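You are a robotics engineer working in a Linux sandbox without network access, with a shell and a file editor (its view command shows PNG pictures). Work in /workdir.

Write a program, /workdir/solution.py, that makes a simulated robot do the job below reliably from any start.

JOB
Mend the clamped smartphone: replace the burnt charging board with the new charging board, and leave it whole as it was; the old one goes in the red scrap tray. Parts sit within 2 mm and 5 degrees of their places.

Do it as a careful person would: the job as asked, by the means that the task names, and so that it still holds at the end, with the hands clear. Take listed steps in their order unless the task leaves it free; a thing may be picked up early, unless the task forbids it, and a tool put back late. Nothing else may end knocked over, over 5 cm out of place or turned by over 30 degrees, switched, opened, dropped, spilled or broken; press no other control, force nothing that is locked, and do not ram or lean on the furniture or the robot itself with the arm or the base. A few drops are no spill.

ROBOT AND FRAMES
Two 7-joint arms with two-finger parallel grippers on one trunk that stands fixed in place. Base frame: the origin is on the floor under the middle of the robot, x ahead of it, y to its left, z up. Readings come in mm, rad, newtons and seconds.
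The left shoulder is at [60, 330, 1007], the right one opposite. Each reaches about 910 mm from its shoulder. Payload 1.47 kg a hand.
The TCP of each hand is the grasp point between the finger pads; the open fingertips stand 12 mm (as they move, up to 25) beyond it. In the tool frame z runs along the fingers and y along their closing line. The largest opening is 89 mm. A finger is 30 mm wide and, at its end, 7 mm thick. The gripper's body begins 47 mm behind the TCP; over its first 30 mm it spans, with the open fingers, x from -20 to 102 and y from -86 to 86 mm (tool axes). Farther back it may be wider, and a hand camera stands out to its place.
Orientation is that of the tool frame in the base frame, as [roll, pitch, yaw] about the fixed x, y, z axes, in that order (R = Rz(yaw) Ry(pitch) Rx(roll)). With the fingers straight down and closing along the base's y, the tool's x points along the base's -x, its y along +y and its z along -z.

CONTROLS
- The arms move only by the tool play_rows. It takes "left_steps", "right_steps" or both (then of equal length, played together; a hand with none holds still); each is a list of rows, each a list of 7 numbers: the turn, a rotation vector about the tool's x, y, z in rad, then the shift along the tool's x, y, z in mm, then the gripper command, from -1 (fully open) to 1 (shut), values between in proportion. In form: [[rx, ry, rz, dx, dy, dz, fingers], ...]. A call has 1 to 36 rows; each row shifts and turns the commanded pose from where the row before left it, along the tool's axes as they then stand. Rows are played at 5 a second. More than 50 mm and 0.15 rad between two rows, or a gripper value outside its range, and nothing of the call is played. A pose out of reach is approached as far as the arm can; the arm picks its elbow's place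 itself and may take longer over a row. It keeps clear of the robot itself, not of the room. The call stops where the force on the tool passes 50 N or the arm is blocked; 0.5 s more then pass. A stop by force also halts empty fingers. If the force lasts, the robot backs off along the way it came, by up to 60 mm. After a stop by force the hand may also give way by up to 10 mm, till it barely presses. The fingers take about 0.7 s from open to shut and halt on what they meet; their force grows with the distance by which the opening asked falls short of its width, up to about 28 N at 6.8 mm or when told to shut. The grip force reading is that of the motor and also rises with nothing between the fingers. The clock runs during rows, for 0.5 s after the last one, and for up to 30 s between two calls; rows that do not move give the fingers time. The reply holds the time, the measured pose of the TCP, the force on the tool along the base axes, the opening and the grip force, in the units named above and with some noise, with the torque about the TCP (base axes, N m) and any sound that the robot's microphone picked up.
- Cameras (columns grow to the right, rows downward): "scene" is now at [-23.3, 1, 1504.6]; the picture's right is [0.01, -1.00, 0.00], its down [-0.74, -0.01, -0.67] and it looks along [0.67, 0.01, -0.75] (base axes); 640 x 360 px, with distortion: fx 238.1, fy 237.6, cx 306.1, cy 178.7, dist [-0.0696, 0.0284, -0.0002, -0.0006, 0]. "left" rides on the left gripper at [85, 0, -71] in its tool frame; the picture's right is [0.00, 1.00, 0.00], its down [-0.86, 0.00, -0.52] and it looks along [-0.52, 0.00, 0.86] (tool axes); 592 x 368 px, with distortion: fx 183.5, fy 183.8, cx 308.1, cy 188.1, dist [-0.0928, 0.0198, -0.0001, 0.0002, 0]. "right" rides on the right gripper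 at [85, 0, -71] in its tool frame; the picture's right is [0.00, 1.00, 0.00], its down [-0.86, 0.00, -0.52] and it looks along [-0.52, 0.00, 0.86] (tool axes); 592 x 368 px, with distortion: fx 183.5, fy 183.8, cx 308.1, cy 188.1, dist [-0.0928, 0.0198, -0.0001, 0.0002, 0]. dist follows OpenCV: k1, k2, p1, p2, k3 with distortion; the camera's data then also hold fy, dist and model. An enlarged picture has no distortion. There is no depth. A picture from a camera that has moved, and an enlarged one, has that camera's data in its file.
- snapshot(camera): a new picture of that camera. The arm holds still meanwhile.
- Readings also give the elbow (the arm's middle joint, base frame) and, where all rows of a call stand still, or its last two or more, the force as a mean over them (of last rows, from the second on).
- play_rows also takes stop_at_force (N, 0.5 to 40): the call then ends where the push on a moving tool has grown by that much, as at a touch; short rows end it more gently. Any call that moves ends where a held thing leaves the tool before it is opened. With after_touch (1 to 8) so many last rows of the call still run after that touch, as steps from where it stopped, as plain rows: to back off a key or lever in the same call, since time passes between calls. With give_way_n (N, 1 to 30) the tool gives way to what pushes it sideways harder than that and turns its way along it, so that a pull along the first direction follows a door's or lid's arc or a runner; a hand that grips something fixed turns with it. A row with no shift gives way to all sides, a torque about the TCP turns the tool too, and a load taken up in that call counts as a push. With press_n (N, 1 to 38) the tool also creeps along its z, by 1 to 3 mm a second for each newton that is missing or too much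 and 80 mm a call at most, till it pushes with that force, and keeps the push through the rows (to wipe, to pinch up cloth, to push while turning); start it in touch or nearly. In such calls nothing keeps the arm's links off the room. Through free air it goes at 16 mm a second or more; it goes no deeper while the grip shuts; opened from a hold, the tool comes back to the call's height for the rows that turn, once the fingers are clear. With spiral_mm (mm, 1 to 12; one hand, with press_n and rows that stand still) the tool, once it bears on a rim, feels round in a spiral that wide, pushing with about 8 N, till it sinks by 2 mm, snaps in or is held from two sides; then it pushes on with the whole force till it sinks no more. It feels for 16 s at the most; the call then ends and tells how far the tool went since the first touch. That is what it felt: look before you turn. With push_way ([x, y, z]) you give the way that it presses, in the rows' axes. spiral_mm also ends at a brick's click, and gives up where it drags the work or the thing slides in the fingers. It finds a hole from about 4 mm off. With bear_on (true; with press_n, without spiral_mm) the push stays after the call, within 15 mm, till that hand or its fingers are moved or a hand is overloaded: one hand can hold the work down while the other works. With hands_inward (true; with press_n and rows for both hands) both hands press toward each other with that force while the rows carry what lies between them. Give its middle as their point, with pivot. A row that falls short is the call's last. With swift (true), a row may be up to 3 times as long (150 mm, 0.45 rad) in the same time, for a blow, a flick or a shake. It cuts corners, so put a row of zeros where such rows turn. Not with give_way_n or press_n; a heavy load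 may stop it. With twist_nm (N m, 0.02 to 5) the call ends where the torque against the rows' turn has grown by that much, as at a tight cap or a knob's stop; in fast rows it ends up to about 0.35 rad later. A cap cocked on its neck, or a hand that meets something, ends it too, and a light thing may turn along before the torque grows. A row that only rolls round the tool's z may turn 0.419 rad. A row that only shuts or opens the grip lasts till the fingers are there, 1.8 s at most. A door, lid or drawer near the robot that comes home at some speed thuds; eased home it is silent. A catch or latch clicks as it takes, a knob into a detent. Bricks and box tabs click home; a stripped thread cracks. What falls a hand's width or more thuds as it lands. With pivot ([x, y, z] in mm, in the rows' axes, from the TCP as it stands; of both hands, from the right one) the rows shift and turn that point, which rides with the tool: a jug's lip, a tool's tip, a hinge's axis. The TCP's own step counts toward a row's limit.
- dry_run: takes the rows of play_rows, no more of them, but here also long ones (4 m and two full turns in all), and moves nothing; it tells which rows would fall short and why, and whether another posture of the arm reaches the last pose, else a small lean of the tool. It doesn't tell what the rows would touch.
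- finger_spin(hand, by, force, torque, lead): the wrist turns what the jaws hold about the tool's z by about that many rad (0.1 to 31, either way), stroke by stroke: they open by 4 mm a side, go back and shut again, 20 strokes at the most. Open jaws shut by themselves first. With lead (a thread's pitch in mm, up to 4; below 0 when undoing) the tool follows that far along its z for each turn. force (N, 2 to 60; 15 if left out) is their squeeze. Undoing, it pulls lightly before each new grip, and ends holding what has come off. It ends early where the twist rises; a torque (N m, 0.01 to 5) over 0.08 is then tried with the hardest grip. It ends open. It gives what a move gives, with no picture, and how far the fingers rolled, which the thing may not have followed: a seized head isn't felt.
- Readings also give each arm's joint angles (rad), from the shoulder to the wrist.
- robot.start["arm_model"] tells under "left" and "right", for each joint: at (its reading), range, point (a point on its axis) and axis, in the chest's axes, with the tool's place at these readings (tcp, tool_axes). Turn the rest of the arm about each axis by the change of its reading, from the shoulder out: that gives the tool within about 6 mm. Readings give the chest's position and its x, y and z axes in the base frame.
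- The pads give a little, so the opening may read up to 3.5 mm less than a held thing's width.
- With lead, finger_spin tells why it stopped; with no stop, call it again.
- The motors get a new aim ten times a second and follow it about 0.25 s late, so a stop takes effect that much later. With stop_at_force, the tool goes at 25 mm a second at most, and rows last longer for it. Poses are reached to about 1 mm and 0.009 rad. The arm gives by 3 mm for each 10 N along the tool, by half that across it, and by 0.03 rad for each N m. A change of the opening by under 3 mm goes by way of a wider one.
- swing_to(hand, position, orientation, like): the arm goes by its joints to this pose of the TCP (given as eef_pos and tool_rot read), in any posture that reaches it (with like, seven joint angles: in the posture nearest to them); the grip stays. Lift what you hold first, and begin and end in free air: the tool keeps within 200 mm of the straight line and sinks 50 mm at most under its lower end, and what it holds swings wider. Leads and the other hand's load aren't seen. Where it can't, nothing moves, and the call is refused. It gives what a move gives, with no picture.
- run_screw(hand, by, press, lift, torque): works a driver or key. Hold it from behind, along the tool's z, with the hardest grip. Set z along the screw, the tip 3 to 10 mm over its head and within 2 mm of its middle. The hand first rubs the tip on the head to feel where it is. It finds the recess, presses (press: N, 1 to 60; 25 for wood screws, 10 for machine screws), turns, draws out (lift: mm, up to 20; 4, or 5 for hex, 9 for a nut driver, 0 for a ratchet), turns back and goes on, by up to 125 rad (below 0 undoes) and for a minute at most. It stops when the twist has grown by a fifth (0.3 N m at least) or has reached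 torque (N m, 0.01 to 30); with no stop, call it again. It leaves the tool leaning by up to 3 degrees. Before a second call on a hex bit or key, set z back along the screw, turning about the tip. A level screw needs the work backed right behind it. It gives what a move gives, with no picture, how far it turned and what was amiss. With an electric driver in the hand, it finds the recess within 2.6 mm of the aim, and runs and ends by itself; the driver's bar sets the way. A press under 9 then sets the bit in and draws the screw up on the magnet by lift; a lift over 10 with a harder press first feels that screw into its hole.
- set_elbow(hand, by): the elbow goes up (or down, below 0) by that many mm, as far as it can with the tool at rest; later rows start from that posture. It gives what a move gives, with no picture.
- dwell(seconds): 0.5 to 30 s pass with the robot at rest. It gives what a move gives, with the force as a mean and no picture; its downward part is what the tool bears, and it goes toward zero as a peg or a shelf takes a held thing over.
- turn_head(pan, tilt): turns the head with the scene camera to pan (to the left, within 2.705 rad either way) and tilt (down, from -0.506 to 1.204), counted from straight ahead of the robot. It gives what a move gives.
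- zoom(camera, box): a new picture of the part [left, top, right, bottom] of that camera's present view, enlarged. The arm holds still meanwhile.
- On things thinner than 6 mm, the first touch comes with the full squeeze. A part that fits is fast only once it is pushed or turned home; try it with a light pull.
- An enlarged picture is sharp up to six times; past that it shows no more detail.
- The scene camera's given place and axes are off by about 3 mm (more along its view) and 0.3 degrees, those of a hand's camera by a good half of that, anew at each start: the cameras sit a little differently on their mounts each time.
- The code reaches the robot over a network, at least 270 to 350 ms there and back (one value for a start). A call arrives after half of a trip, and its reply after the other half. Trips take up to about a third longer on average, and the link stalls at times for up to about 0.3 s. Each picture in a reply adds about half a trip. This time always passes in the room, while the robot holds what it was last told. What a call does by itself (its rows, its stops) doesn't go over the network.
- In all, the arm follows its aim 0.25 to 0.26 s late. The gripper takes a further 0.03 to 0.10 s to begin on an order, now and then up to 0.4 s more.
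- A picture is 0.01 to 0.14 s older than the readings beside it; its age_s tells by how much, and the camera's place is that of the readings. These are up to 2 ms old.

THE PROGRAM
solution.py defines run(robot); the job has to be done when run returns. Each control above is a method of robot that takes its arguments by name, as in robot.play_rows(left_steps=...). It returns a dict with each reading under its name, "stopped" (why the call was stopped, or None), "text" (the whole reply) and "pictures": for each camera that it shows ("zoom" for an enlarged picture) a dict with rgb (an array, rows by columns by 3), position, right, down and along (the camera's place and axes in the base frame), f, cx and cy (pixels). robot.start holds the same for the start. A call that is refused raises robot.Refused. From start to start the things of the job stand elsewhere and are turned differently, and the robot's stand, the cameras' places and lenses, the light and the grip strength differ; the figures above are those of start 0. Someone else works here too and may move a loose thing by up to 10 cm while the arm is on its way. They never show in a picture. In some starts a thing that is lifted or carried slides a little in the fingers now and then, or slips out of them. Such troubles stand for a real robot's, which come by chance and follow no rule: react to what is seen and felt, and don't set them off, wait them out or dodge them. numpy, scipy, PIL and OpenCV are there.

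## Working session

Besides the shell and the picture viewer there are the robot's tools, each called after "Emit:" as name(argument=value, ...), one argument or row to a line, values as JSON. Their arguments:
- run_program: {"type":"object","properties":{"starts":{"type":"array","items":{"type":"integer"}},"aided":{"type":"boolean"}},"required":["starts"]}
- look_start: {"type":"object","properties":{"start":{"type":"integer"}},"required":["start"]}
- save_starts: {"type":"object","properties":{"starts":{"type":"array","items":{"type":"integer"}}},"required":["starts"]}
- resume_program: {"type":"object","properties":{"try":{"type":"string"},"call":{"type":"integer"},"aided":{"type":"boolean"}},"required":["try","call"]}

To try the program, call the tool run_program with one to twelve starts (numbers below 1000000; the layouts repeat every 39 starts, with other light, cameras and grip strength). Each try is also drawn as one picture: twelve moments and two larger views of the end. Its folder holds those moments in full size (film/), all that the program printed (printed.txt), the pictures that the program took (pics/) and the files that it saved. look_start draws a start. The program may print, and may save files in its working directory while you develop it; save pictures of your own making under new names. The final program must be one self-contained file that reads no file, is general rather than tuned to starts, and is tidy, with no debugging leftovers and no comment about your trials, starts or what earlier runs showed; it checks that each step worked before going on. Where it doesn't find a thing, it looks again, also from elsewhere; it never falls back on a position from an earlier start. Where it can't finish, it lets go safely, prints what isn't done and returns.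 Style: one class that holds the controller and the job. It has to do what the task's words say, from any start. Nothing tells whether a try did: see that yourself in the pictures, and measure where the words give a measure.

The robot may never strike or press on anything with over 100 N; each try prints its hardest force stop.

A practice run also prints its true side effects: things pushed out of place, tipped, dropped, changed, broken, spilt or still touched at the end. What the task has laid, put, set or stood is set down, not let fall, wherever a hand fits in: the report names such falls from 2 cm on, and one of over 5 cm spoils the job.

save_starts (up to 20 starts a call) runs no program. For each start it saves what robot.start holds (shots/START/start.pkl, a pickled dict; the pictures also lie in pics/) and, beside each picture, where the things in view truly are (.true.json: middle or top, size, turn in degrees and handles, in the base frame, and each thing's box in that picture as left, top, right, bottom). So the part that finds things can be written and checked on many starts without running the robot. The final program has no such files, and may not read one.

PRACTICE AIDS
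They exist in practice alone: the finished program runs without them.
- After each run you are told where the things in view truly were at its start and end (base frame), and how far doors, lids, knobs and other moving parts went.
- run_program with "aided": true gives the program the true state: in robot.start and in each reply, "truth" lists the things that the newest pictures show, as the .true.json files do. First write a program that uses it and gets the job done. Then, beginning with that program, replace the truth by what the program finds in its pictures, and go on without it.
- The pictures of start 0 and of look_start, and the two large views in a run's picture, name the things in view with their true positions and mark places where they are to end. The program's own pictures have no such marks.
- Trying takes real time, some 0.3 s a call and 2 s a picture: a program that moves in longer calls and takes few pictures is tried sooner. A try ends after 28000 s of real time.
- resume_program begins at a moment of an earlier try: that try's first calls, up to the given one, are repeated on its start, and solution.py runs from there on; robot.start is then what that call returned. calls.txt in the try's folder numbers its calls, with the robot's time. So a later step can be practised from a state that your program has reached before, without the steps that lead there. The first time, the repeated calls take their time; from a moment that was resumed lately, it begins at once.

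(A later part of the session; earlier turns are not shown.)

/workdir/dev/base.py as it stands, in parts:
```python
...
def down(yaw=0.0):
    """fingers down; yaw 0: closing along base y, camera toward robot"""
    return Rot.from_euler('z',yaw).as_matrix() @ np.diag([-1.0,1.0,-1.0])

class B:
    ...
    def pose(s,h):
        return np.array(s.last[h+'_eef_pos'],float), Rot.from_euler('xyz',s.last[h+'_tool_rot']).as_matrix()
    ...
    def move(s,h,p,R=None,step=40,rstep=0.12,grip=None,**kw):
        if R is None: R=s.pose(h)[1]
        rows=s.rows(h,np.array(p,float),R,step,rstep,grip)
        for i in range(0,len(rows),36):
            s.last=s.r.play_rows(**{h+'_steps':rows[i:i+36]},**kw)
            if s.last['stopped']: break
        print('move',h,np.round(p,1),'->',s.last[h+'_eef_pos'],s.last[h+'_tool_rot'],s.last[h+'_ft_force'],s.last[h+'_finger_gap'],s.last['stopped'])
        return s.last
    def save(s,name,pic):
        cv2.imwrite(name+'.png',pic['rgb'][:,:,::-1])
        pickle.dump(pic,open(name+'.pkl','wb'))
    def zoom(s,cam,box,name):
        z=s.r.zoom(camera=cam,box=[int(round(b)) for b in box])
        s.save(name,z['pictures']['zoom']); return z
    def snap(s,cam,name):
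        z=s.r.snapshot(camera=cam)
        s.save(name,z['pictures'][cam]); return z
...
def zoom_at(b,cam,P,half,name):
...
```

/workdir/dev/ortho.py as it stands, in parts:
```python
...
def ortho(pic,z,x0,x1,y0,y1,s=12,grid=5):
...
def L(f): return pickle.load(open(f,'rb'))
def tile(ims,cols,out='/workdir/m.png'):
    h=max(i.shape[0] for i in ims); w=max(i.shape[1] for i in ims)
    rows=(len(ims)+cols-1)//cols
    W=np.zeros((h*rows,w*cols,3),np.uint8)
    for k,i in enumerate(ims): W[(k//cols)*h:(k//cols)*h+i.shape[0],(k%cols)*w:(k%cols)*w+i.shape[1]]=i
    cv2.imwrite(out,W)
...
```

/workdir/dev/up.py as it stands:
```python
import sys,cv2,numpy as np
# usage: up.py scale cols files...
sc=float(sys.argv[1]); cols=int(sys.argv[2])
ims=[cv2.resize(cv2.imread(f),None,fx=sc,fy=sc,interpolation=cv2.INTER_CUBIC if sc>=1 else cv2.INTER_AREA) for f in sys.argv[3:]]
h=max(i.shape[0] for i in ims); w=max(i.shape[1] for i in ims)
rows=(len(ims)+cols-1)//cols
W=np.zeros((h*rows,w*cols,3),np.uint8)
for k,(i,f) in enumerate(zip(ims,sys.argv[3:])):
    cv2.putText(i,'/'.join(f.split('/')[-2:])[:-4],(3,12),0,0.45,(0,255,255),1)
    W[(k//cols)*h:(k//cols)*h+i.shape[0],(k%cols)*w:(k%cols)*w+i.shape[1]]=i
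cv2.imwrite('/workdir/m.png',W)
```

View /workdir/m.png

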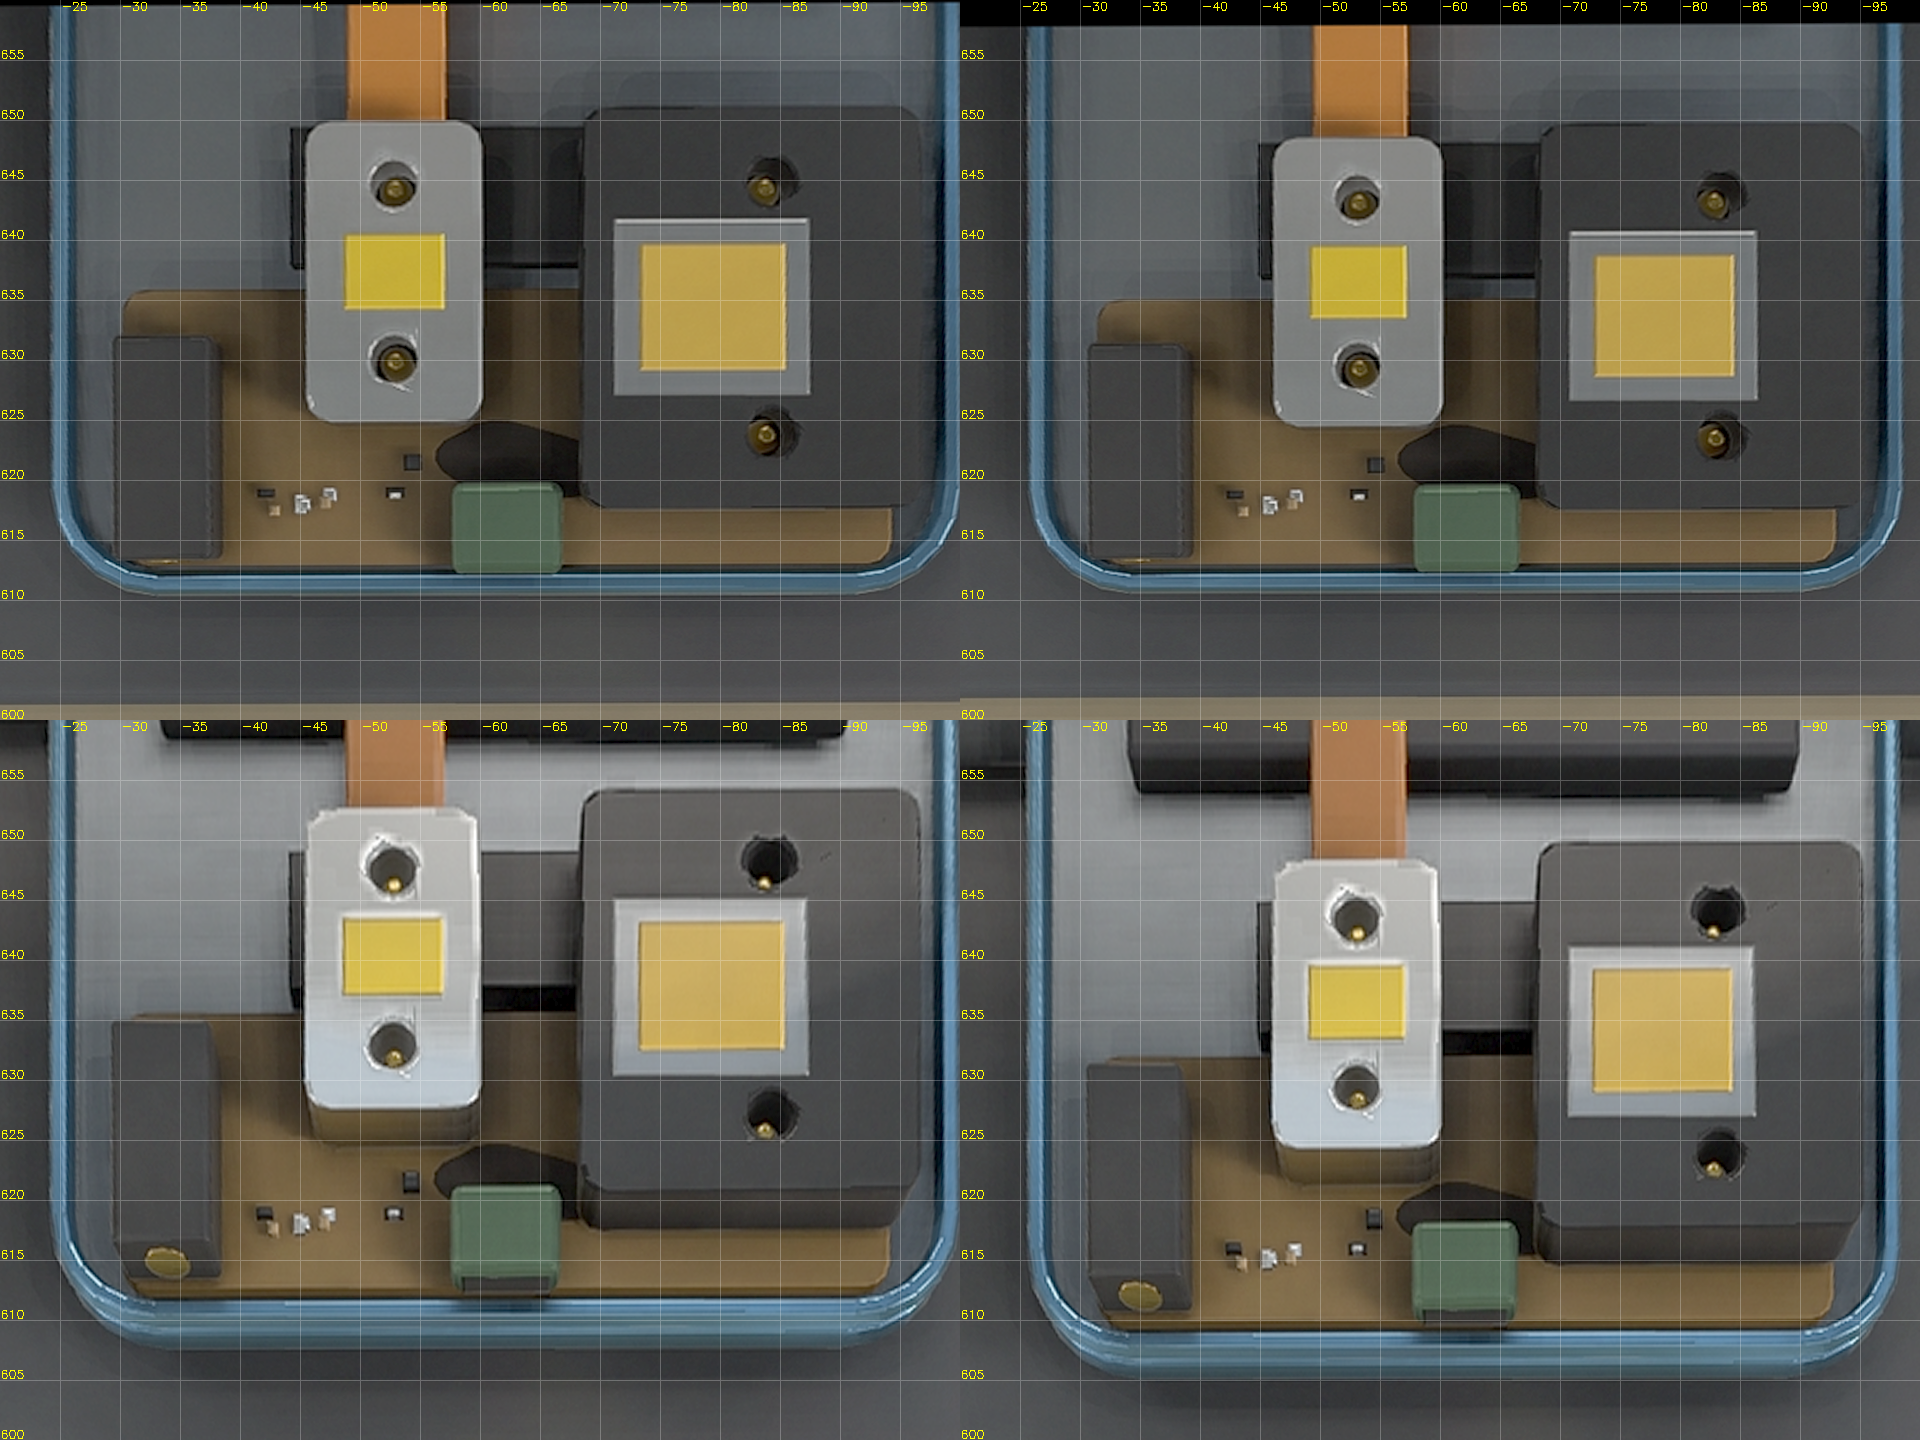

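```bash
cd /workdir; cat dev/base.py > solution.py; cat >> solution.py <<'EOF'
def run(robot):
    b=B(robot)
    b.move('left',[450,250,1000],down())
    b.move('right',[560,-60,900],down())
    b.move('right',[560,-60,850],down(),grip=0.4)
    log=[]
    def step(row,n=1,tag=''):
        r=robot.play_rows(right_steps=[row+[0.4]]*n); b.last=r
        p,R=b.pose('right'); rv=Rot.from_matrix(R@down().T).as_rotvec()
        tip=p+R[:,2]*25
        print(tag,row,n,p,np.round(rv*1000,1),np.round(tip,1),r['right_joint angles'],r['clock'])
    for i in range(3): step([0,0,0,0,0,0])
    for ax in (3,4,5):
        for s in (0.25,-0.25):
            for i in range(8):
                row=[0,0,0,0,0,0]; row[ax]=s; step(row)
    for i in range(10): step([0,0,0,0,0,2])
    for i in range(2): step([0,0,0,0,0,-10])
    for i in range(6): step([0,0,0.004,0,0,0])
    for i in range(6): step([0,0,-0.004,0,0,0])
    for i in range(6): step([0,0.004,0,0,0,0])
    for i in range(6): step([0,-0.004,0,0,0,0])
    r=robot.dry_run(right_steps=[[0,0,0,-200,100,0,0.4]]); print(r['text'], r.keys())
    # fingers seen by the left camera
    b.move('right',[520,-60,920],down())
    b.move('left',[450,200,950],down(np.pi/2))
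    b.move('left',[520,100,900],down(np.pi/2))
    b.snap('left','l0')
    z=b.zoom('scene',[290,120,380,176],'s0')
    zoom_at(b,'right',[520,-60,900],50,'ft')
EOF
```

```text
(no output)
```

Emit:
run_program(
  starts=[0],
)

```text
start 0: the program ran to its end; ended at 106 s after 97 calls; force stops 0; side effects: none; picture: runs/005_start0/film.png
truly, at the start (base frame, mm): new charging board middle [566.0, -270.0, 743.0], turned 131.0 degrees; steel flex clip middle [632.0, -51.0, 764.0], turned -90.0 degrees; black ringer module middle [629.0, -79.0, 764.0], turned -90.0 degrees; burnt charging board middle [620.0, -60.0, 763.0], turned -90.0 degrees; scrap top [670.0, 210.0, 744.0], turned -90.0 degrees; red scrap tray middle [670.0, 210.0, 750.0], turned -90.0 degrees; board rest middle [650.0, -250.0, 744.0], turned -90.0 degrees; battery drawer middle [689.0, 492.0, 1017.0], slid to -0.0 (shut 0.0, open 115.0); sim tray drawer middle [689.0, 492.0, 955.0], slid to 0.0 (shut 0.0, open 115.0)
truly, at the end (base frame, mm): new charging board middle [566.0, -270.0, 743.0], turned 131.0 degrees; steel flex clip middle [632.0, -51.0, 764.0], turned -90.0 degrees; black ringer module middle [629.0, -79.0, 764.0], turned -90.0 degrees; burnt charging board middle [620.0, -60.0, 763.0], turned -90.0 degrees; scrap top [670.0, 210.0, 744.0], turned -90.0 degrees; red scrap tray middle [670.0, 210.0, 750.0], turned -90.0 degrees; board rest middle [650.0, -250.0, 744.0], turned -90.0 degrees; phone leaflet middle [856.0, -100.0, 882.0], turned -92.0 degrees; lens drawer middle [689.0, 492.0, 893.0], slid to 0.0 (shut 0.0, open 115.0)
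truly, parts that move: battery drawer slides from 0 (shut) to 115 (open) mm: -0 at the start, -0 to -0 on the way, -0 at the end; sim tray drawer slides from 0 (shut) to 115 (open) mm: 0 at the start, 0 to 0 on the way, 0 at the end; lens drawer slides from 0 (shut) to 115 (open) mm: 0 at the start, 0 to 0 on the way, 0 at the end; motor drawer slides from 0 (shut) to 115 (open) mm: -0 at the start, -0 to -0 on the way, -0 at the end; shield drawer slides from 0 (shut) to 115 (open) mm: -0 at the start, -0 to -0 on the way, -0 at the end
616, -0.813, 1.758, 0.522, 1.0, -2.971] 82.0
 [0, 0, -0.004, 0, 0, 0] 1 [560.1 -58.7 849.8] [-0.6  0.  -8.6] [560.1 -58.7 824.8] [1.176, 0.616, -0.813, 1.758, 0.522, 1.0, -2.971] 83.1
 [0, 0, -0.004, 0, 0, 0] 1 [560.2 -58.7 849.8] [ 0.6 -0.  -0.6] [560.2 -58.7 824.8] [1.175, 0.614, -0.812, 1.758, 0.52, 1.0, -2.978] 84.2
 [0, 0.004, 0, 0, 0, 0] 1 [560.2 -58.7 849.8] [ 0.6 -0.  -0.6] [560.2 -58.7 824.8] [1.175, 0.614, -0.812, 1.758, 0.52, 1.0, -2.978] 85.2
 [0, 0.004, 0, 0, 0, 0] 1 [560.  -58.7 849.5] [ 0.6 11.   0.6] [559.7 -58.7 824.5] [1.168, 0.62, -0.808, 1.747, 0.522, 1.014, -2.979] 86.3
 [0, 0.004, 0, 0, 0, 0] 1 [559.9 -58.8 849.6] [0.6 9.  0.6] [559.7 -58.8 824.6] [1.168, 0.618, -0.808, 1.749, 0.522, 1.012, -2.979] 87.4
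 [0, 0.004, 0, 0, 0, 0] 1 [560.1 -58.9 849.6] [ 0.4 17.   0.6] [559.7 -58.9 824.6] [1.161, 0.623, -0.805, 1.738, 0.522, 1.025, -2.981] 88.4
 [0, 0.004, 0, 0, 0, 0] 1 [560.  -58.8 849.6] [ 0.4 17.   0.6] [559.6 -58.8 824.6] [1.161, 0.621, -0.805, 1.738, 0.524, 1.025, -2.981] 89.5
 [0, 0.004, 0, 0, 0, 0] 1 [560.  -58.8 849.5] [ 0.4 17.   0.6] [559.6 -58.8 824.5] [1.161, 0.621, -0.805, 1.738, 0.524, 1.025, -2.981] 90.5
 [0, -0.004, 0, 0, 0, 0] 1 [560.  -58.8 849.5] [ 0.4 17.   0.6] [559.6 -58.8 824.5] [1.161, 0.621, -0.805, 1.738, 0.524, 1.025, -2.981] 91.6
 [0, -0.004, 0, 0, 0, 0] 1 [560.  -58.8 849.5] [ 0.4 17.   0.6] [559.6 -58.8 824.5] [1.161, 0.621, -0.805, 1.738, 0.524, 1.025, -2.981] 92.7
 [0, -0.004, 0, 0, 0, 0] 1 [559.8 -58.7 849.5] [ 0.6 10.   0.4] [559.5 -58.7 824.5] [1.168, 0.618, -0.808, 1.751, 0.52, 1.011, -2.979] 93.7
 [0, -0.004, 0, 0, 0, 0] 1 [559.9 -58.8 849.5] [0.6 9.  0.4] [559.7 -58.8 824.5] [1.168, 0.618, -0.808, 1.749, 0.52, 1.011, -2.979] 94.8
 [0, -0.004, 0, 0, 0, 0] 1 [559.9 -58.8 849.6] [0.6 9.  0.4] [559.7 -58.8 824.6] [1.168, 0.618, -0.808, 1.749, 0.52, 1.011, -2.979] 95.8
 [0, -0.004, 0, 0, 0, 0] 1 [559.8 -58.9 849.7] [0.6 0.  0.4] [559.8 -58.9 824.7] [1.175, 0.613, -0.81, 1.759, 0.518, 0.997, -2.978] 96.9
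right hand would fall short: row 1 (row 1: the arm is stretched; short by 74.0 mm and 0.0 rad; no clear posture reaches the last pose from here) dict_keys(['stopped', 'text', 'right hand would fall short', 'pictures'])
move right [520 -60 920] -> [519.7, -60.0, 920.1] [3.141, 0.0, 3.142] [-1.0, 0.3, -0.7] 26.6 None
move left [450 200 950] -> [451.1, 201.0, 950.0] [3.14, 0.003, -1.571] [0.2, 0.5, 0.5] 89.1 None
move left [520 100 900] -> [520.2, 99.9, 901.1] [-3.14, -0.005, -1.573] [0.2, 0.4, 1.6] 89.1 None
```

```bash
cd /workdir; cut -c1-100 runs/005_start0/printed.txt | head -82; python3 dev/up.py 1.0 3 runs/005_start0/{l0,s0,ft}.png
```

```text
move left [ 450  250 1000] -> [449.2, 249.8, 1000.4] [-3.138, 0.0, -3.141] [0.6, 0.1, 0.3] 89.1 None
move right [560 -60 900] -> [560.0, -60.9, 900.5] [-3.14, 0.0, -3.141] [0.2, 0.1, 0.9] 88.9 None
move right [560 -60 850] -> [560.3, -59.5, 850.6] [-3.14, 0.0, -3.141] [0.4, -0.5, 0.9] 26.6 None
 [0, 0, 0, 0, 0, 0] 1 [560.  -60.  850.3] [-0.6  2.   0.6] [560.  -60.  825.3] [1.194, 0.625, -0.84,
 [0, 0, 0, 0, 0, 0] 1 [560.  -60.  850.2] [-0.6  2.   0.6] [560.  -60.  825.2] [1.194, 0.625, -0.84,
 [0, 0, 0, 0, 0, 0] 1 [560.  -60.  850.3] [-0.6  2.   0.6] [560.  -60.  825.3] [1.194, 0.625, -0.84,
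 [0, 0, 0, 0.25, 0, 0] 1 [560.  -60.  850.3] [-0.6  2.   0.6] [560.  -60.  825.3] [1.194, 0.625, -0.
 [0, 0, 0, 0.25, 0, 0] 1 [559.9 -58.9 850.1] [-0.6  2.   0.6] [559.9 -58.9 825.1] [1.194, 0.625, -0.
 [0, 0, 0, 0.25, 0, 0] 1 [559.4 -59.  850.3] [-0.6 -0.   0.6] [559.4 -59.  825.3] [1.196, 0.623, -0.
 [0, 0, 0, 0.25, 0, 0] 1 [559.4 -59.  850. ] [-0.6  2.   0.6] [559.4 -59.  825. ] [1.196, 0.623, -0.
 [0, 0, 0, 0.25, 0, 0] 1 [559.4 -59.  850. ] [-0.6  2.   0.6] [559.4 -59.  825. ] [1.196, 0.623, -0.
 [0, 0, 0, 0.25, 0, 0] 1 [559.4 -59.  850. ] [-0.6  2.   0.6] [559.4 -59.  825. ] [1.196, 0.623, -0.
 [0, 0, 0, 0.25, 0, 0] 1 [559.4 -59.1 850. ] [-0.6  2.   0.6] [559.4 -59.1 825. ] [1.196, 0.623, -0.
 [0, 0, 0, 0.25, 0, 0] 1 [558.4 -59.  850.3] [-0.6 -0.   0.6] [558.4 -59.  825.3] [1.199, 0.621, -0.
 [0, 0, 0, -0.25, 0, 0] 1 [558.4 -59.  850.2] [-0.6  2.   0.6] [558.4 -59.  825.2] [1.199, 0.621, -0
 [0, 0, 0, -0.25, 0, 0] 1 [558.4 -59.  850.2] [-0.6  2.   0.6] [558.4 -59.  825.2] [1.199, 0.621, -0
 [0, 0, 0, -0.25, 0, 0] 1 [558.4 -59.  850.2] [-0.6  2.   0.6] [558.4 -59.  825.2] [1.199, 0.621, -0
 [0, 0, 0, -0.25, 0, 0] 1 [559.6 -59.  850. ] [-0.6  2.   0.6] [559.6 -59.  825. ] [1.194, 0.623, -0
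 [0, 0, 0, -0.25, 0, 0] 1 [559.6 -59.  850.2] [-0.6  2.   0.6] [559.6 -59.  825.2] [1.196, 0.623, -0
 [0, 0, 0, -0.25, 0, 0] 1 [559.6 -59.  850.1] [-0.6  2.   0.6] [559.6 -59.  825.1] [1.196, 0.623, -0
 [0, 0, 0, -0.25, 0, 0] 1 [559.6 -59.  850.1] [-0.6  2.   0.6] [559.6 -59.  825.1] [1.196, 0.623, -0
 [0, 0, 0, -0.25, 0, 0] 1 [560.6 -59.1 849.9] [-0.6  2.   0.6] [560.6 -59.1 824.9] [1.19, 0.627, -0.
 [0, 0, 0, 0, 0.25, 0] 1 [560.6 -59.  850. ] [-0.6  2.   0.6] [560.6 -59.  825. ] [1.192, 0.625, -0.
 [0, 0, 0, 0, 0.25, 0] 1 [560.6 -59.  850. ] [-0.6  2.   0.6] [560.6 -59.  825. ] [1.192, 0.627, -0.
 [0, 0, 0, 0, 0.25, 0] 1 [560.6 -59.  850. ] [-0.6  2.   0.6] [560.6 -59.  825. ] [1.192, 0.627, -0.
 [0, 0, 0, 0, 0.25, 0] 1 [560.3 -58.2 850.1] [-0.6  2.   0.6] [560.3 -58.2 825.1] [1.192, 0.627, -0.
 [0, 0, 0, 0, 0.25, 0] 1 [560.4 -58.2 850.1] [-0.6  2.   0.6] [560.4 -58.2 825.1] [1.192, 0.627, -0.
 [0, 0, 0, 0, 0.25, 0] 1 [560.4 -58.2 850.1] [-0.6  2.   0.6] [560.4 -58.2 825.1] [1.192, 0.627, -0.
 [0, 0, 0, 0, 0.25, 0] 1 [560.4 -58.2 850.1] [-0.6  2.   0.6] [560.4 -58.2 825.1] [1.192, 0.627, -0.
 [0, 0, 0, 0, 0.25, 0] 1 [560.4 -57.  850.2] [-0.6  2.   0.6] [560.4 -57.  825.2] [1.192, 0.628, -0.
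 [0, 0, 0, 0, -0.25, 0] 1 [560.4 -57.1 850.2] [-0.6  2.   0.6] [560.4 -57.1 825.2] [1.192, 0.628, -0
 [0, 0, 0, 0, -0.25, 0] 1 [560.5 -58.  849.9] [-0.6 -0.   0.6] [560.5 -58.  824.9] [1.19, 0.627, -0.
 [0, 0, 0, 0, -0.25, 0] 1 [560.5 -58.  849.9] [-0.6  2.   0.6] [560.5 -58.  824.9] [1.19, 0.627, -0.
 [0, 0, 0, 0, -0.25, 0] 1 [560.5 -58.  849.9] [-0.6  2.   0.6] [560.5 -58.  824.9] [1.19, 0.627, -0.
 [0, 0, 0, 0, -0.25, 0] 1 [560.5 -57.9 849.9] [-0.6  2.   0.6] [560.5 -57.9 824.9] [1.19, 0.627, -0.
 [0, 0, 0, 0, -0.25, 0] 1 [560.5 -57.9 849.9] [-0.6  2.   0.6] [560.5 -57.9 824.9] [1.19, 0.627, -0.
 [0, 0, 0, 0, -0.25, 0] 1 [560.5 -57.9 849.9] [-0.6  2.   0.6] [560.5 -57.9 824.9] [1.19, 0.627, -0.
 [0, 0, 0, 0, -0.25, 0] 1 [560.7 -59.3 850.2] [-0.6 -0.   0.6] [560.7 -59.3 825.2] [1.19, 0.625, -0.
 [0, 0, 0, 0, 0, 0.25] 1 [560.6 -59.2 850.2] [-0.6  2.   0.6] [560.6 -59.2 825.2] [1.19, 0.625, -0.8
 [0, 0, 0, 0, 0, 0.25] 1 [560.5 -59.  848.9] [-0.6  2.   0.6] [560.5 -59.  823.9] [1.189, 0.627, -0.
 [0, 0, 0, 0, 0, 0.25] 1 [560.5 -59.  849. ] [-0.6  2.   0.6] [560.5 -59.  824. ] [1.189, 0.627, -0.
 [0, 0, 0, 0, 0, 0.25] 1 [560.5 -59.  849. ] [-0.6  2.   0.6] [560.5 -59.  824. ] [1.189, 0.627, -0.
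 [0, 0, 0, 0, 0, 0.25] 1 [560.5 -59.  849. ] [-0.6  2.   0.6] [560.5 -59.  824. ] [1.189, 0.627, -0.
 [0, 0, 0, 0, 0, 0.25] 1 [560.5 -59.  849. ] [-0.6  2.   0.6] [560.5 -59.  824. ] [1.189, 0.627, -0.
 [0, 0, 0, 0, 0, 0.25] 1 [560.5 -59.  848. ] [-0.6  2.   0.6] [560.5 -59.  823. ] [1.189, 0.628, -0.
 [0, 0, 0, 0, 0, 0.25] 1 [560.5 -59.1 848.1] [-0.6  2.   0.6] [560.5 -59.1 823.1] [1.189, 0.627, -0.
 [0, 0, 0, 0, 0, -0.25] 1 [560.5 -59.1 848.1] [-0.6  2.   0.6] [560.5 -59.1 823.1] [1.189, 0.628, -0
 [0, 0, 0, 0, 0, -0.25] 1 [560.5 -59.1 848.1] [-0.6  2.   0.6] [560.5 -59.1 823.1] [1.189, 0.627, -0
 [0, 0, 0, 0, 0, -0.25] 1 [560.5 -59.  849.2] [-0.6 -0.   0.6] [560.5 -59.  824.2] [1.189, 0.625, -0
 [0, 0, 0, 0, 0, -0.25] 1 [560.5 -59.  849. ] [-0.6  2.   0.6] [560.5 -59.  824. ] [1.189, 0.627, -0
 [0, 0, 0, 0, 0, -0.25] 1 [560.5 -59.  849.1] [-0.6  2.   0.6] [560.5 -59.  824.1] [1.189, 0.627, -0
 [0, 0, 0, 0, 0, -0.25] 1 [560.5 -58.9 849. ] [-0.6  2.   0.6] [560.5 -58.9 824. ] [1.189, 0.627, -0
 [0, 0, 0, 0, 0, -0.25] 1 [560.5 -59.  849. ] [-0.6  2.   0.6] [560.5 -59.  824. ] [1.189, 0.627, -0
 [0, 0, 0, 0, 0, -0.25] 1 [560.4 -59.2 850.1] [-0.6 -0.   0.6] [560.4 -59.2 825.1] [1.189, 0.623, -0
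 [0, 0, 0, 0, 0, 2] 1 [560.2 -59.1 847.7] [-0.6  2.   0.6] [560.2 -59.1 822.7] [1.187, 0.627, -0.829
 [0, 0, 0, 0, 0, 2] 1 [560.5 -59.1 845.6] [-0.6  2.   0.6] [560.5 -59.1 820.6] [1.185, 0.63, -0.826,
 [0, 0, 0, 0, 0, 2] 1 [559.3 -58.9 843.6] [-0.6  2.   0.6] [559.3 -58.9 818.6] [1.187, 0.63, -0.824,
 [0, 0, 0, 0, 0, 2] 1 [559.6 -59.1 841.8] [-0.6  2.   0.6] [559.6 -59.1 816.8] [1.183, 0.634, -0.82,
 [0, 0, 0, 0, 0, 2] 1 [559.6 -58.9 839.6] [-0.6  2.   0.6] [559.6 -58.9 814.6] [1.182, 0.635, -0.817
 [0, 0, 0, 0, 0, 2] 1 [559.6 -59.  837.7] [-0.6  2.   0.6] [559.6 -59.  812.7] [1.18, 0.639, -0.815,
 [0, 0, 0, 0, 0, 2] 1 [559.9 -59.1 835.6] [-0.6  2.   0.6] [559.9 -59.1 810.6] [1.178, 0.641, -0.812
 [0, 0, 0, 0, 0, 2] 1 [559.6 -59.  833.8] [-0.6  2.   0.6] [559.6 -59.  808.8] [1.176, 0.644, -0.808
 [0, 0, 0, 0, 0, 2] 1 [559.9 -58.3 831.9] [-0.6 -0.   0.6] [559.9 -58.3 806.9] [1.173, 0.648, -0.805
 [0, 0, 0, 0, 0, 2] 1 [559.8 -58.6 829.5] [-0.6  2.   0.6] [559.8 -58.6 804.5] [1.171, 0.651, -0.801
 [0, 0, 0, 0, 0, -10] 1 [559.7 -58.4 839.7] [-0.6  2.   0.6] [559.7 -58.4 814.7] [1.175, 0.632, -0.8
 [0, 0, 0, 0, 0, -10] 1 [560.4 -58.5 849.1] [-0.6 -0.   0.6] [560.4 -58.5 824.1] [1.178, 0.616, -0.8
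 [0, 0, 0.004, 0, 0, 0] 1 [560.4 -58.7 848.7] [-0.6  2.   0.6] [560.4 -58.7 823.7] [1.176, 0.618, -0
 [0, 0, 0.004, 0, 0, 0] 1 [560.1 -58.6 849.9] [-0.6  0.  -8.6] [560.1 -58.6 824.9] [1.178, 0.616, -0
 [0, 0, 0.004, 0, 0, 0] 1 [560.1 -58.7 849.7] [-0.6  2.  -8.6] [560.  -58.7 824.7] [1.178, 0.616, -0
 [0, 0, 0.004, 0, 0, 0] 1 [560.1 -58.7 849.8] [  0.6  -0.  -17.6] [560.1 -58.7 824.8] [1.18, 0.618, 
 [0, 0, 0.004, 0, 0, 0] 1 [560.1 -58.7 849.7] [  0.6  -0.  -17.6] [560.1 -58.7 824.7] [1.18, 0.618, 
 [0, 0, 0.004, 0, 0, 0] 1 [560.1 -58.7 849.8] [ -0.6   0.  -26.6] [560.1 -58.7 824.8] [1.18, 0.618, 
 [0, 0, -0.004, 0, 0, 0] 1 [560.1 -58.7 849.8] [ -0.6   0.  -26.6] [560.1 -58.7 824.8] [1.18, 0.618,
 [0, 0, -0.004, 0, 0, 0] 1 [560.2 -58.7 849.8] [ -0.4   0.  -17.6] [560.2 -58.7 824.8] [1.178, 0.616
 [0, 0, -0.004, 0, 0, 0] 1 [560.1 -58.7 849.8] [ -0.4   0.  -17.6] [560.1 -58.7 824.8] [1.178, 0.616
 [0, 0, -0.004, 0, 0, 0] 1 [560.2 -58.7 849.8] [-0.6  0.  -8.6] [560.2 -58.7 824.8] [1.176, 0.616, -
 [0, 0, -0.004, 0, 0, 0] 1 [560.1 -58.7 849.8] [-0.6  0.  -8.6] [560.1 -58.7 824.8] [1.176, 0.616, -
 [0, 0, -0.004, 0, 0, 0] 1 [560.2 -58.7 849.8] [ 0.6 -0.  -0.6] [560.2 -58.7 824.8] [1.175, 0.614, -
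 [0, 0.004, 0, 0, 0, 0] 1 [560.2 -58.7 849.8] [ 0.6 -0.  -0.6] [560.2 -58.7 824.8] [1.175, 0.614, -0
 [0, 0.004, 0, 0, 0, 0] 1 [560.  -58.7 849.5] [ 0.6 11.   0.6] [559.7 -58.7 824.5] [1.168, 0.62, -0.
 [0, 0.004, 0, 0, 0, 0] 1 [559.9 -58.8 849.6] [0.6 9.  0.6] [559.7 -58.8 824.6] [1.168, 0.618, -0.80
 [0, 0.004, 0, 0, 0, 0] 1 [560.1 -58.9 849.6] [ 0.4 17.   0.6] [559.7 -58.9 824.6] [1.161, 0.623, -0
```

View /workdir/m.png

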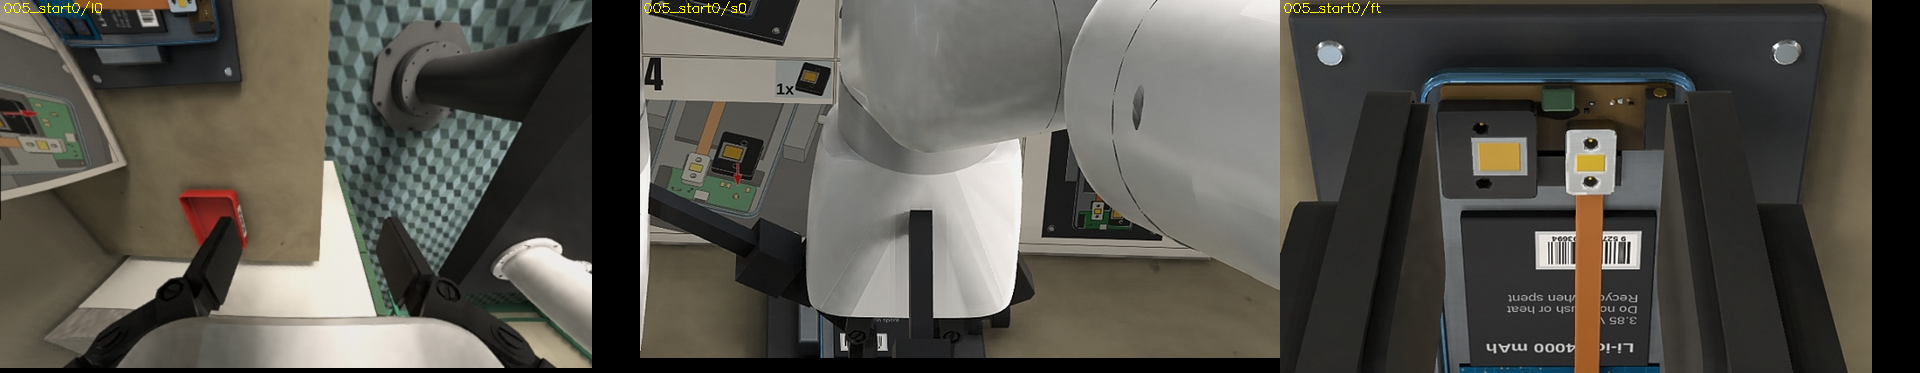

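```bash
cd /workdir; cat > dev/cal0.py <<'EOF'
import sys;sys.path.insert(0,'dev')
from ortho import *
from scipy.optimize import least_squares
from scipy.spatial.transform import Rotation as Rot
from scipy.ndimage import map_coordinates
pics=[L(f) for f in ['runs/004_start0/a0.pkl','runs/004_start0/a4.pkl','runs/004_start0/a5.pkl','runs/004_start0/a7.pkl','runs/002_start0/r1z.pkl','runs/002_start0/r2z.pkl','runs/005_start0/ft.pkl']]
def quad(pic):
    im=pic['rgb'].astype(np.float32)
    y=np.minimum(im[...,0],im[...,1])-im[...,2]
    m=((y>60)&(im[...,1]>0.68*im[...,0])).astype(np.uint8)
    n,lab,st,ce=cv2.connectedComponentsWithStats(m)
    idx=np.argsort(-st[1:,4])[:2]+1
    out=[]
    for i in idx:
        lv=np.median(y[lab==i]); 
        big=cv2.dilate((lab==i).astype(np.uint8),np.ones((7,7)))
        S=4
        yy=cv2.resize(y*big,None,fx=S,fy=S,interpolation=cv2.INTER_LINEAR)
        c=max(cv2.findContours((yy>lv/2).astype(np.uint8),0,1)[0],key=len)[:,0]
        out.append(((c+0.5)/S-0.5)[::6])
    return out
C=[quad(p) for p in pics]
def fix(pic,x):
    A=np.array([pic['right'],pic['down'],pic['along']])
    A2=Rot.from_rotvec(x[3:6]).as_matrix()@A
    return dict(pic,position=pic['position']+A.T@x[:3],right=A2[0],down=A2[1],along=A2[2])
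def back(pic,uv,z):
    d=pic['along']+np.outer((uv[:,0]-pic['cx'])/pic['f'],pic['right'])+np.outer((uv[:,1]-pic['cy'])/pic['f'],pic['down'])
    return pic['position']+d*((z-pic['position'][2])/d[:,2])[:,None]
def res(x,per=False):
    r=[]
    for pic,cs in zip(pics,C):
        q=fix(pic,x)
        for k,c in enumerate(cs):
            cx,cy,cz,w,h=x[7+5*k:12+5*k]
            P=back(q,c,cz)[:,:2]-[cx,cy]
            a=x[6];P=P@np.array([[np.cos(a),-np.sin(a)],[np.sin(a),np.cos(a)]])
            e=np.maximum(abs(P[:,0])-w/2,abs(P[:,1])-h/2)
            r.append(e)
            if per: print(k,np.round((P.max(0)+P.min(0))/2,2),np.round(e.std(),3))
    r.append(x[:3]/3*0.3); r.append(x[3:6]/0.005*0.3)
    return np.concatenate(r)
x0=np.array([0,0,0,0,0,0,0,632,-79,766,10.4,11.6,634,-52,766,6,8.])
s=least_squares(res,x0,x_scale=[1,1,1,.01,.01,.01,.01]+[1]*10)
np.set_printoptions(suppress=True,precision=4)
print(s.x); res(s.x,True)
np.save('dev/cal_s0_right.npy',s.x[:6])
EOF
python3 dev/cal0.py
```

```text
[  1.8606  -4.0528  -2.4053   0.0016   0.0017  -0.0013   0.0021 628.9598
 -76.7663 766.6509   9.9679  11.4868 631.9475 -51.4552 765.9151   5.9329
   7.9526]
0 [-0.01 -0.04] 0.029
1 [-0.   -0.04] 0.032
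0 [-0.1  -0.03] 0.081
1 [-0.1  -0.04] 0.081
0 [0.04 0.05] 0.058
1 [0.05 0.07] 0.076
0 [ 0.04 -0.02] 0.044
1 [ 0.05 -0.02] 0.05
0 [0.01 0.01] 0.027
1 [0.06 0.03] 0.036
0 [-0.02  0.06] 0.043
1 [-0.02  0.07] 0.053
0 [-0.   -0.02] 0.035
1 [-0.04 -0.09] 0.064
```

```bash
cd /workdir; cat >> dev/ortho.py <<'EOF'
from scipy.spatial.transform import Rotation as Rot
def fix(pic,x):
    A=np.array([pic['right'],pic['down'],pic['along']])
    A2=Rot.from_rotvec(x[3:6]).as_matrix()@A
    return dict(pic,position=pic['position']+A.T@x[:3],right=A2[0],down=A2[1],along=A2[2])
def sweep(pics,box,zs,s=12):
    out=[]
    for z in zs:
        ims=[ortho(p,z,*box,s=s,grid=0).astype(np.float32) for p in pics]
        gs=[]
        for i in ims:
            g=cv2.GaussianBlur(i,(0,0),1.2); g=np.hypot(cv2.Sobel(g,-1,1,0),cv2.Sobel(g,-1,0,1)).sum(2); g=g-g.mean(); gs.append(g/np.linalg.norm(g))
        out.append(np.mean([(gs[0]*g).sum() for g in gs[1:]]))
    return zs[int(np.argmax(out))],max(out)
EOF
python3 -c "
import sys;sys.path.insert(0,'dev')
from ortho import *
d='runs/004_start0/';x=np.load('dev/cal_s0_right.npy')
P={n:fix(L(d+n+'.pkl'),x) for n in ['a0','a1','a2','a4','a5','a7','n0','n1']}
P['r1']=fix(L('runs/002_start0/r1z.pkl'),x)
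P['ft']=fix(L('runs/005_start0/ft.pkl'),x)
zs=np.arange(752,770,0.1)
for name,box,ps in [('burn',(617,621,-62,-53),['a0','a4','a7']),('board edge',(629,633,-42,-37),['a0','a4']),('rim front',(604,609,-50,-40),['a0','a4','r1']),('rim side',(630,640,-26,-21),['a0','a7']),('rim side2',(635,645,-99,-94),['a0','a5']),
  ('usb',(609,616.5,-65.5,-54.5),['a0','a4','a7']),('jack',(622,628,-37,-27),['a0','a4','a7']),('cable',(647,652,-57,-45),['a0','a7','a5']),('cable2',(660,680,-57,-45),['r1','a7']),('ledge',(642,646,-65,-60),['a0','a4']),('pin',(624,626,-52.4,-50.4),['a0','a4','a7','a5']),('pin2',(618,620,-82.5,-80.5),['a0','a4','a7','a5']),('barcode',(665,680,-45,-35),['r1','a7','ft']),('smd',(612,616,-48,-38),['a0','a4','a7'])]:
    print(name,np.round(sweep([P[k] for k in ps],box,zs),2))
def oN(p,z):
    # board frame view
    a=np.radians(131+90); R=Rot.from_euler('z',a).as_matrix(); c=np.array([566,-270,0])
    q=dict(p,position=R.T@(p['position']-c),right=R.T@p['right'],down=R.T@p['down'],along=R.T@p['along'])
    return ortho(q,z,-20,20,-40,40)
tile([ortho(P['a0'],761.2,600,660,-100,-20),ortho(P['a0'],766,600,660,-100,-20)],2,'/workdir/m.png')
a=cv2.imread('m.png'); b=np.hstack([oN(P['n0'],741.2),oN(P['n1'],741.2)]); cv2.imwrite('m.png',np.vstack([a,b]))
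"
```

```text
burn [7.656e+02 7.400e-01]
board edge [760.9    0.94]
rim front [7.607e+02 6.800e-01]
rim side [752.  nan]
rim side2 [7.609e+02 6.500e-01]
usb [7.635e+02 7.500e-01]
jack [7.659e+02 5.800e-01]
cable [763.1    0.87]
cable2 [7.628e+02 6.400e-01]
ledge [760.9    0.96]
pin [7.641e+02 3.900e-01]
pin2 [7.644e+02 4.400e-01]
barcode [7.628e+02 6.700e-01]
smd [761.5    0.79]/workdir/dev/ortho.py:45: RuntimeWarning: invalid value encountered in divide
  g=cv2.GaussianBlur(i,(0,0),1.2); g=np.hypot(cv2.Sobel(g,-1,1,0),cv2.Sobel(g,-1,0,1)).sum(2); g=g-g.mean(); gs.append(g/np.linalg.norm(g))
```

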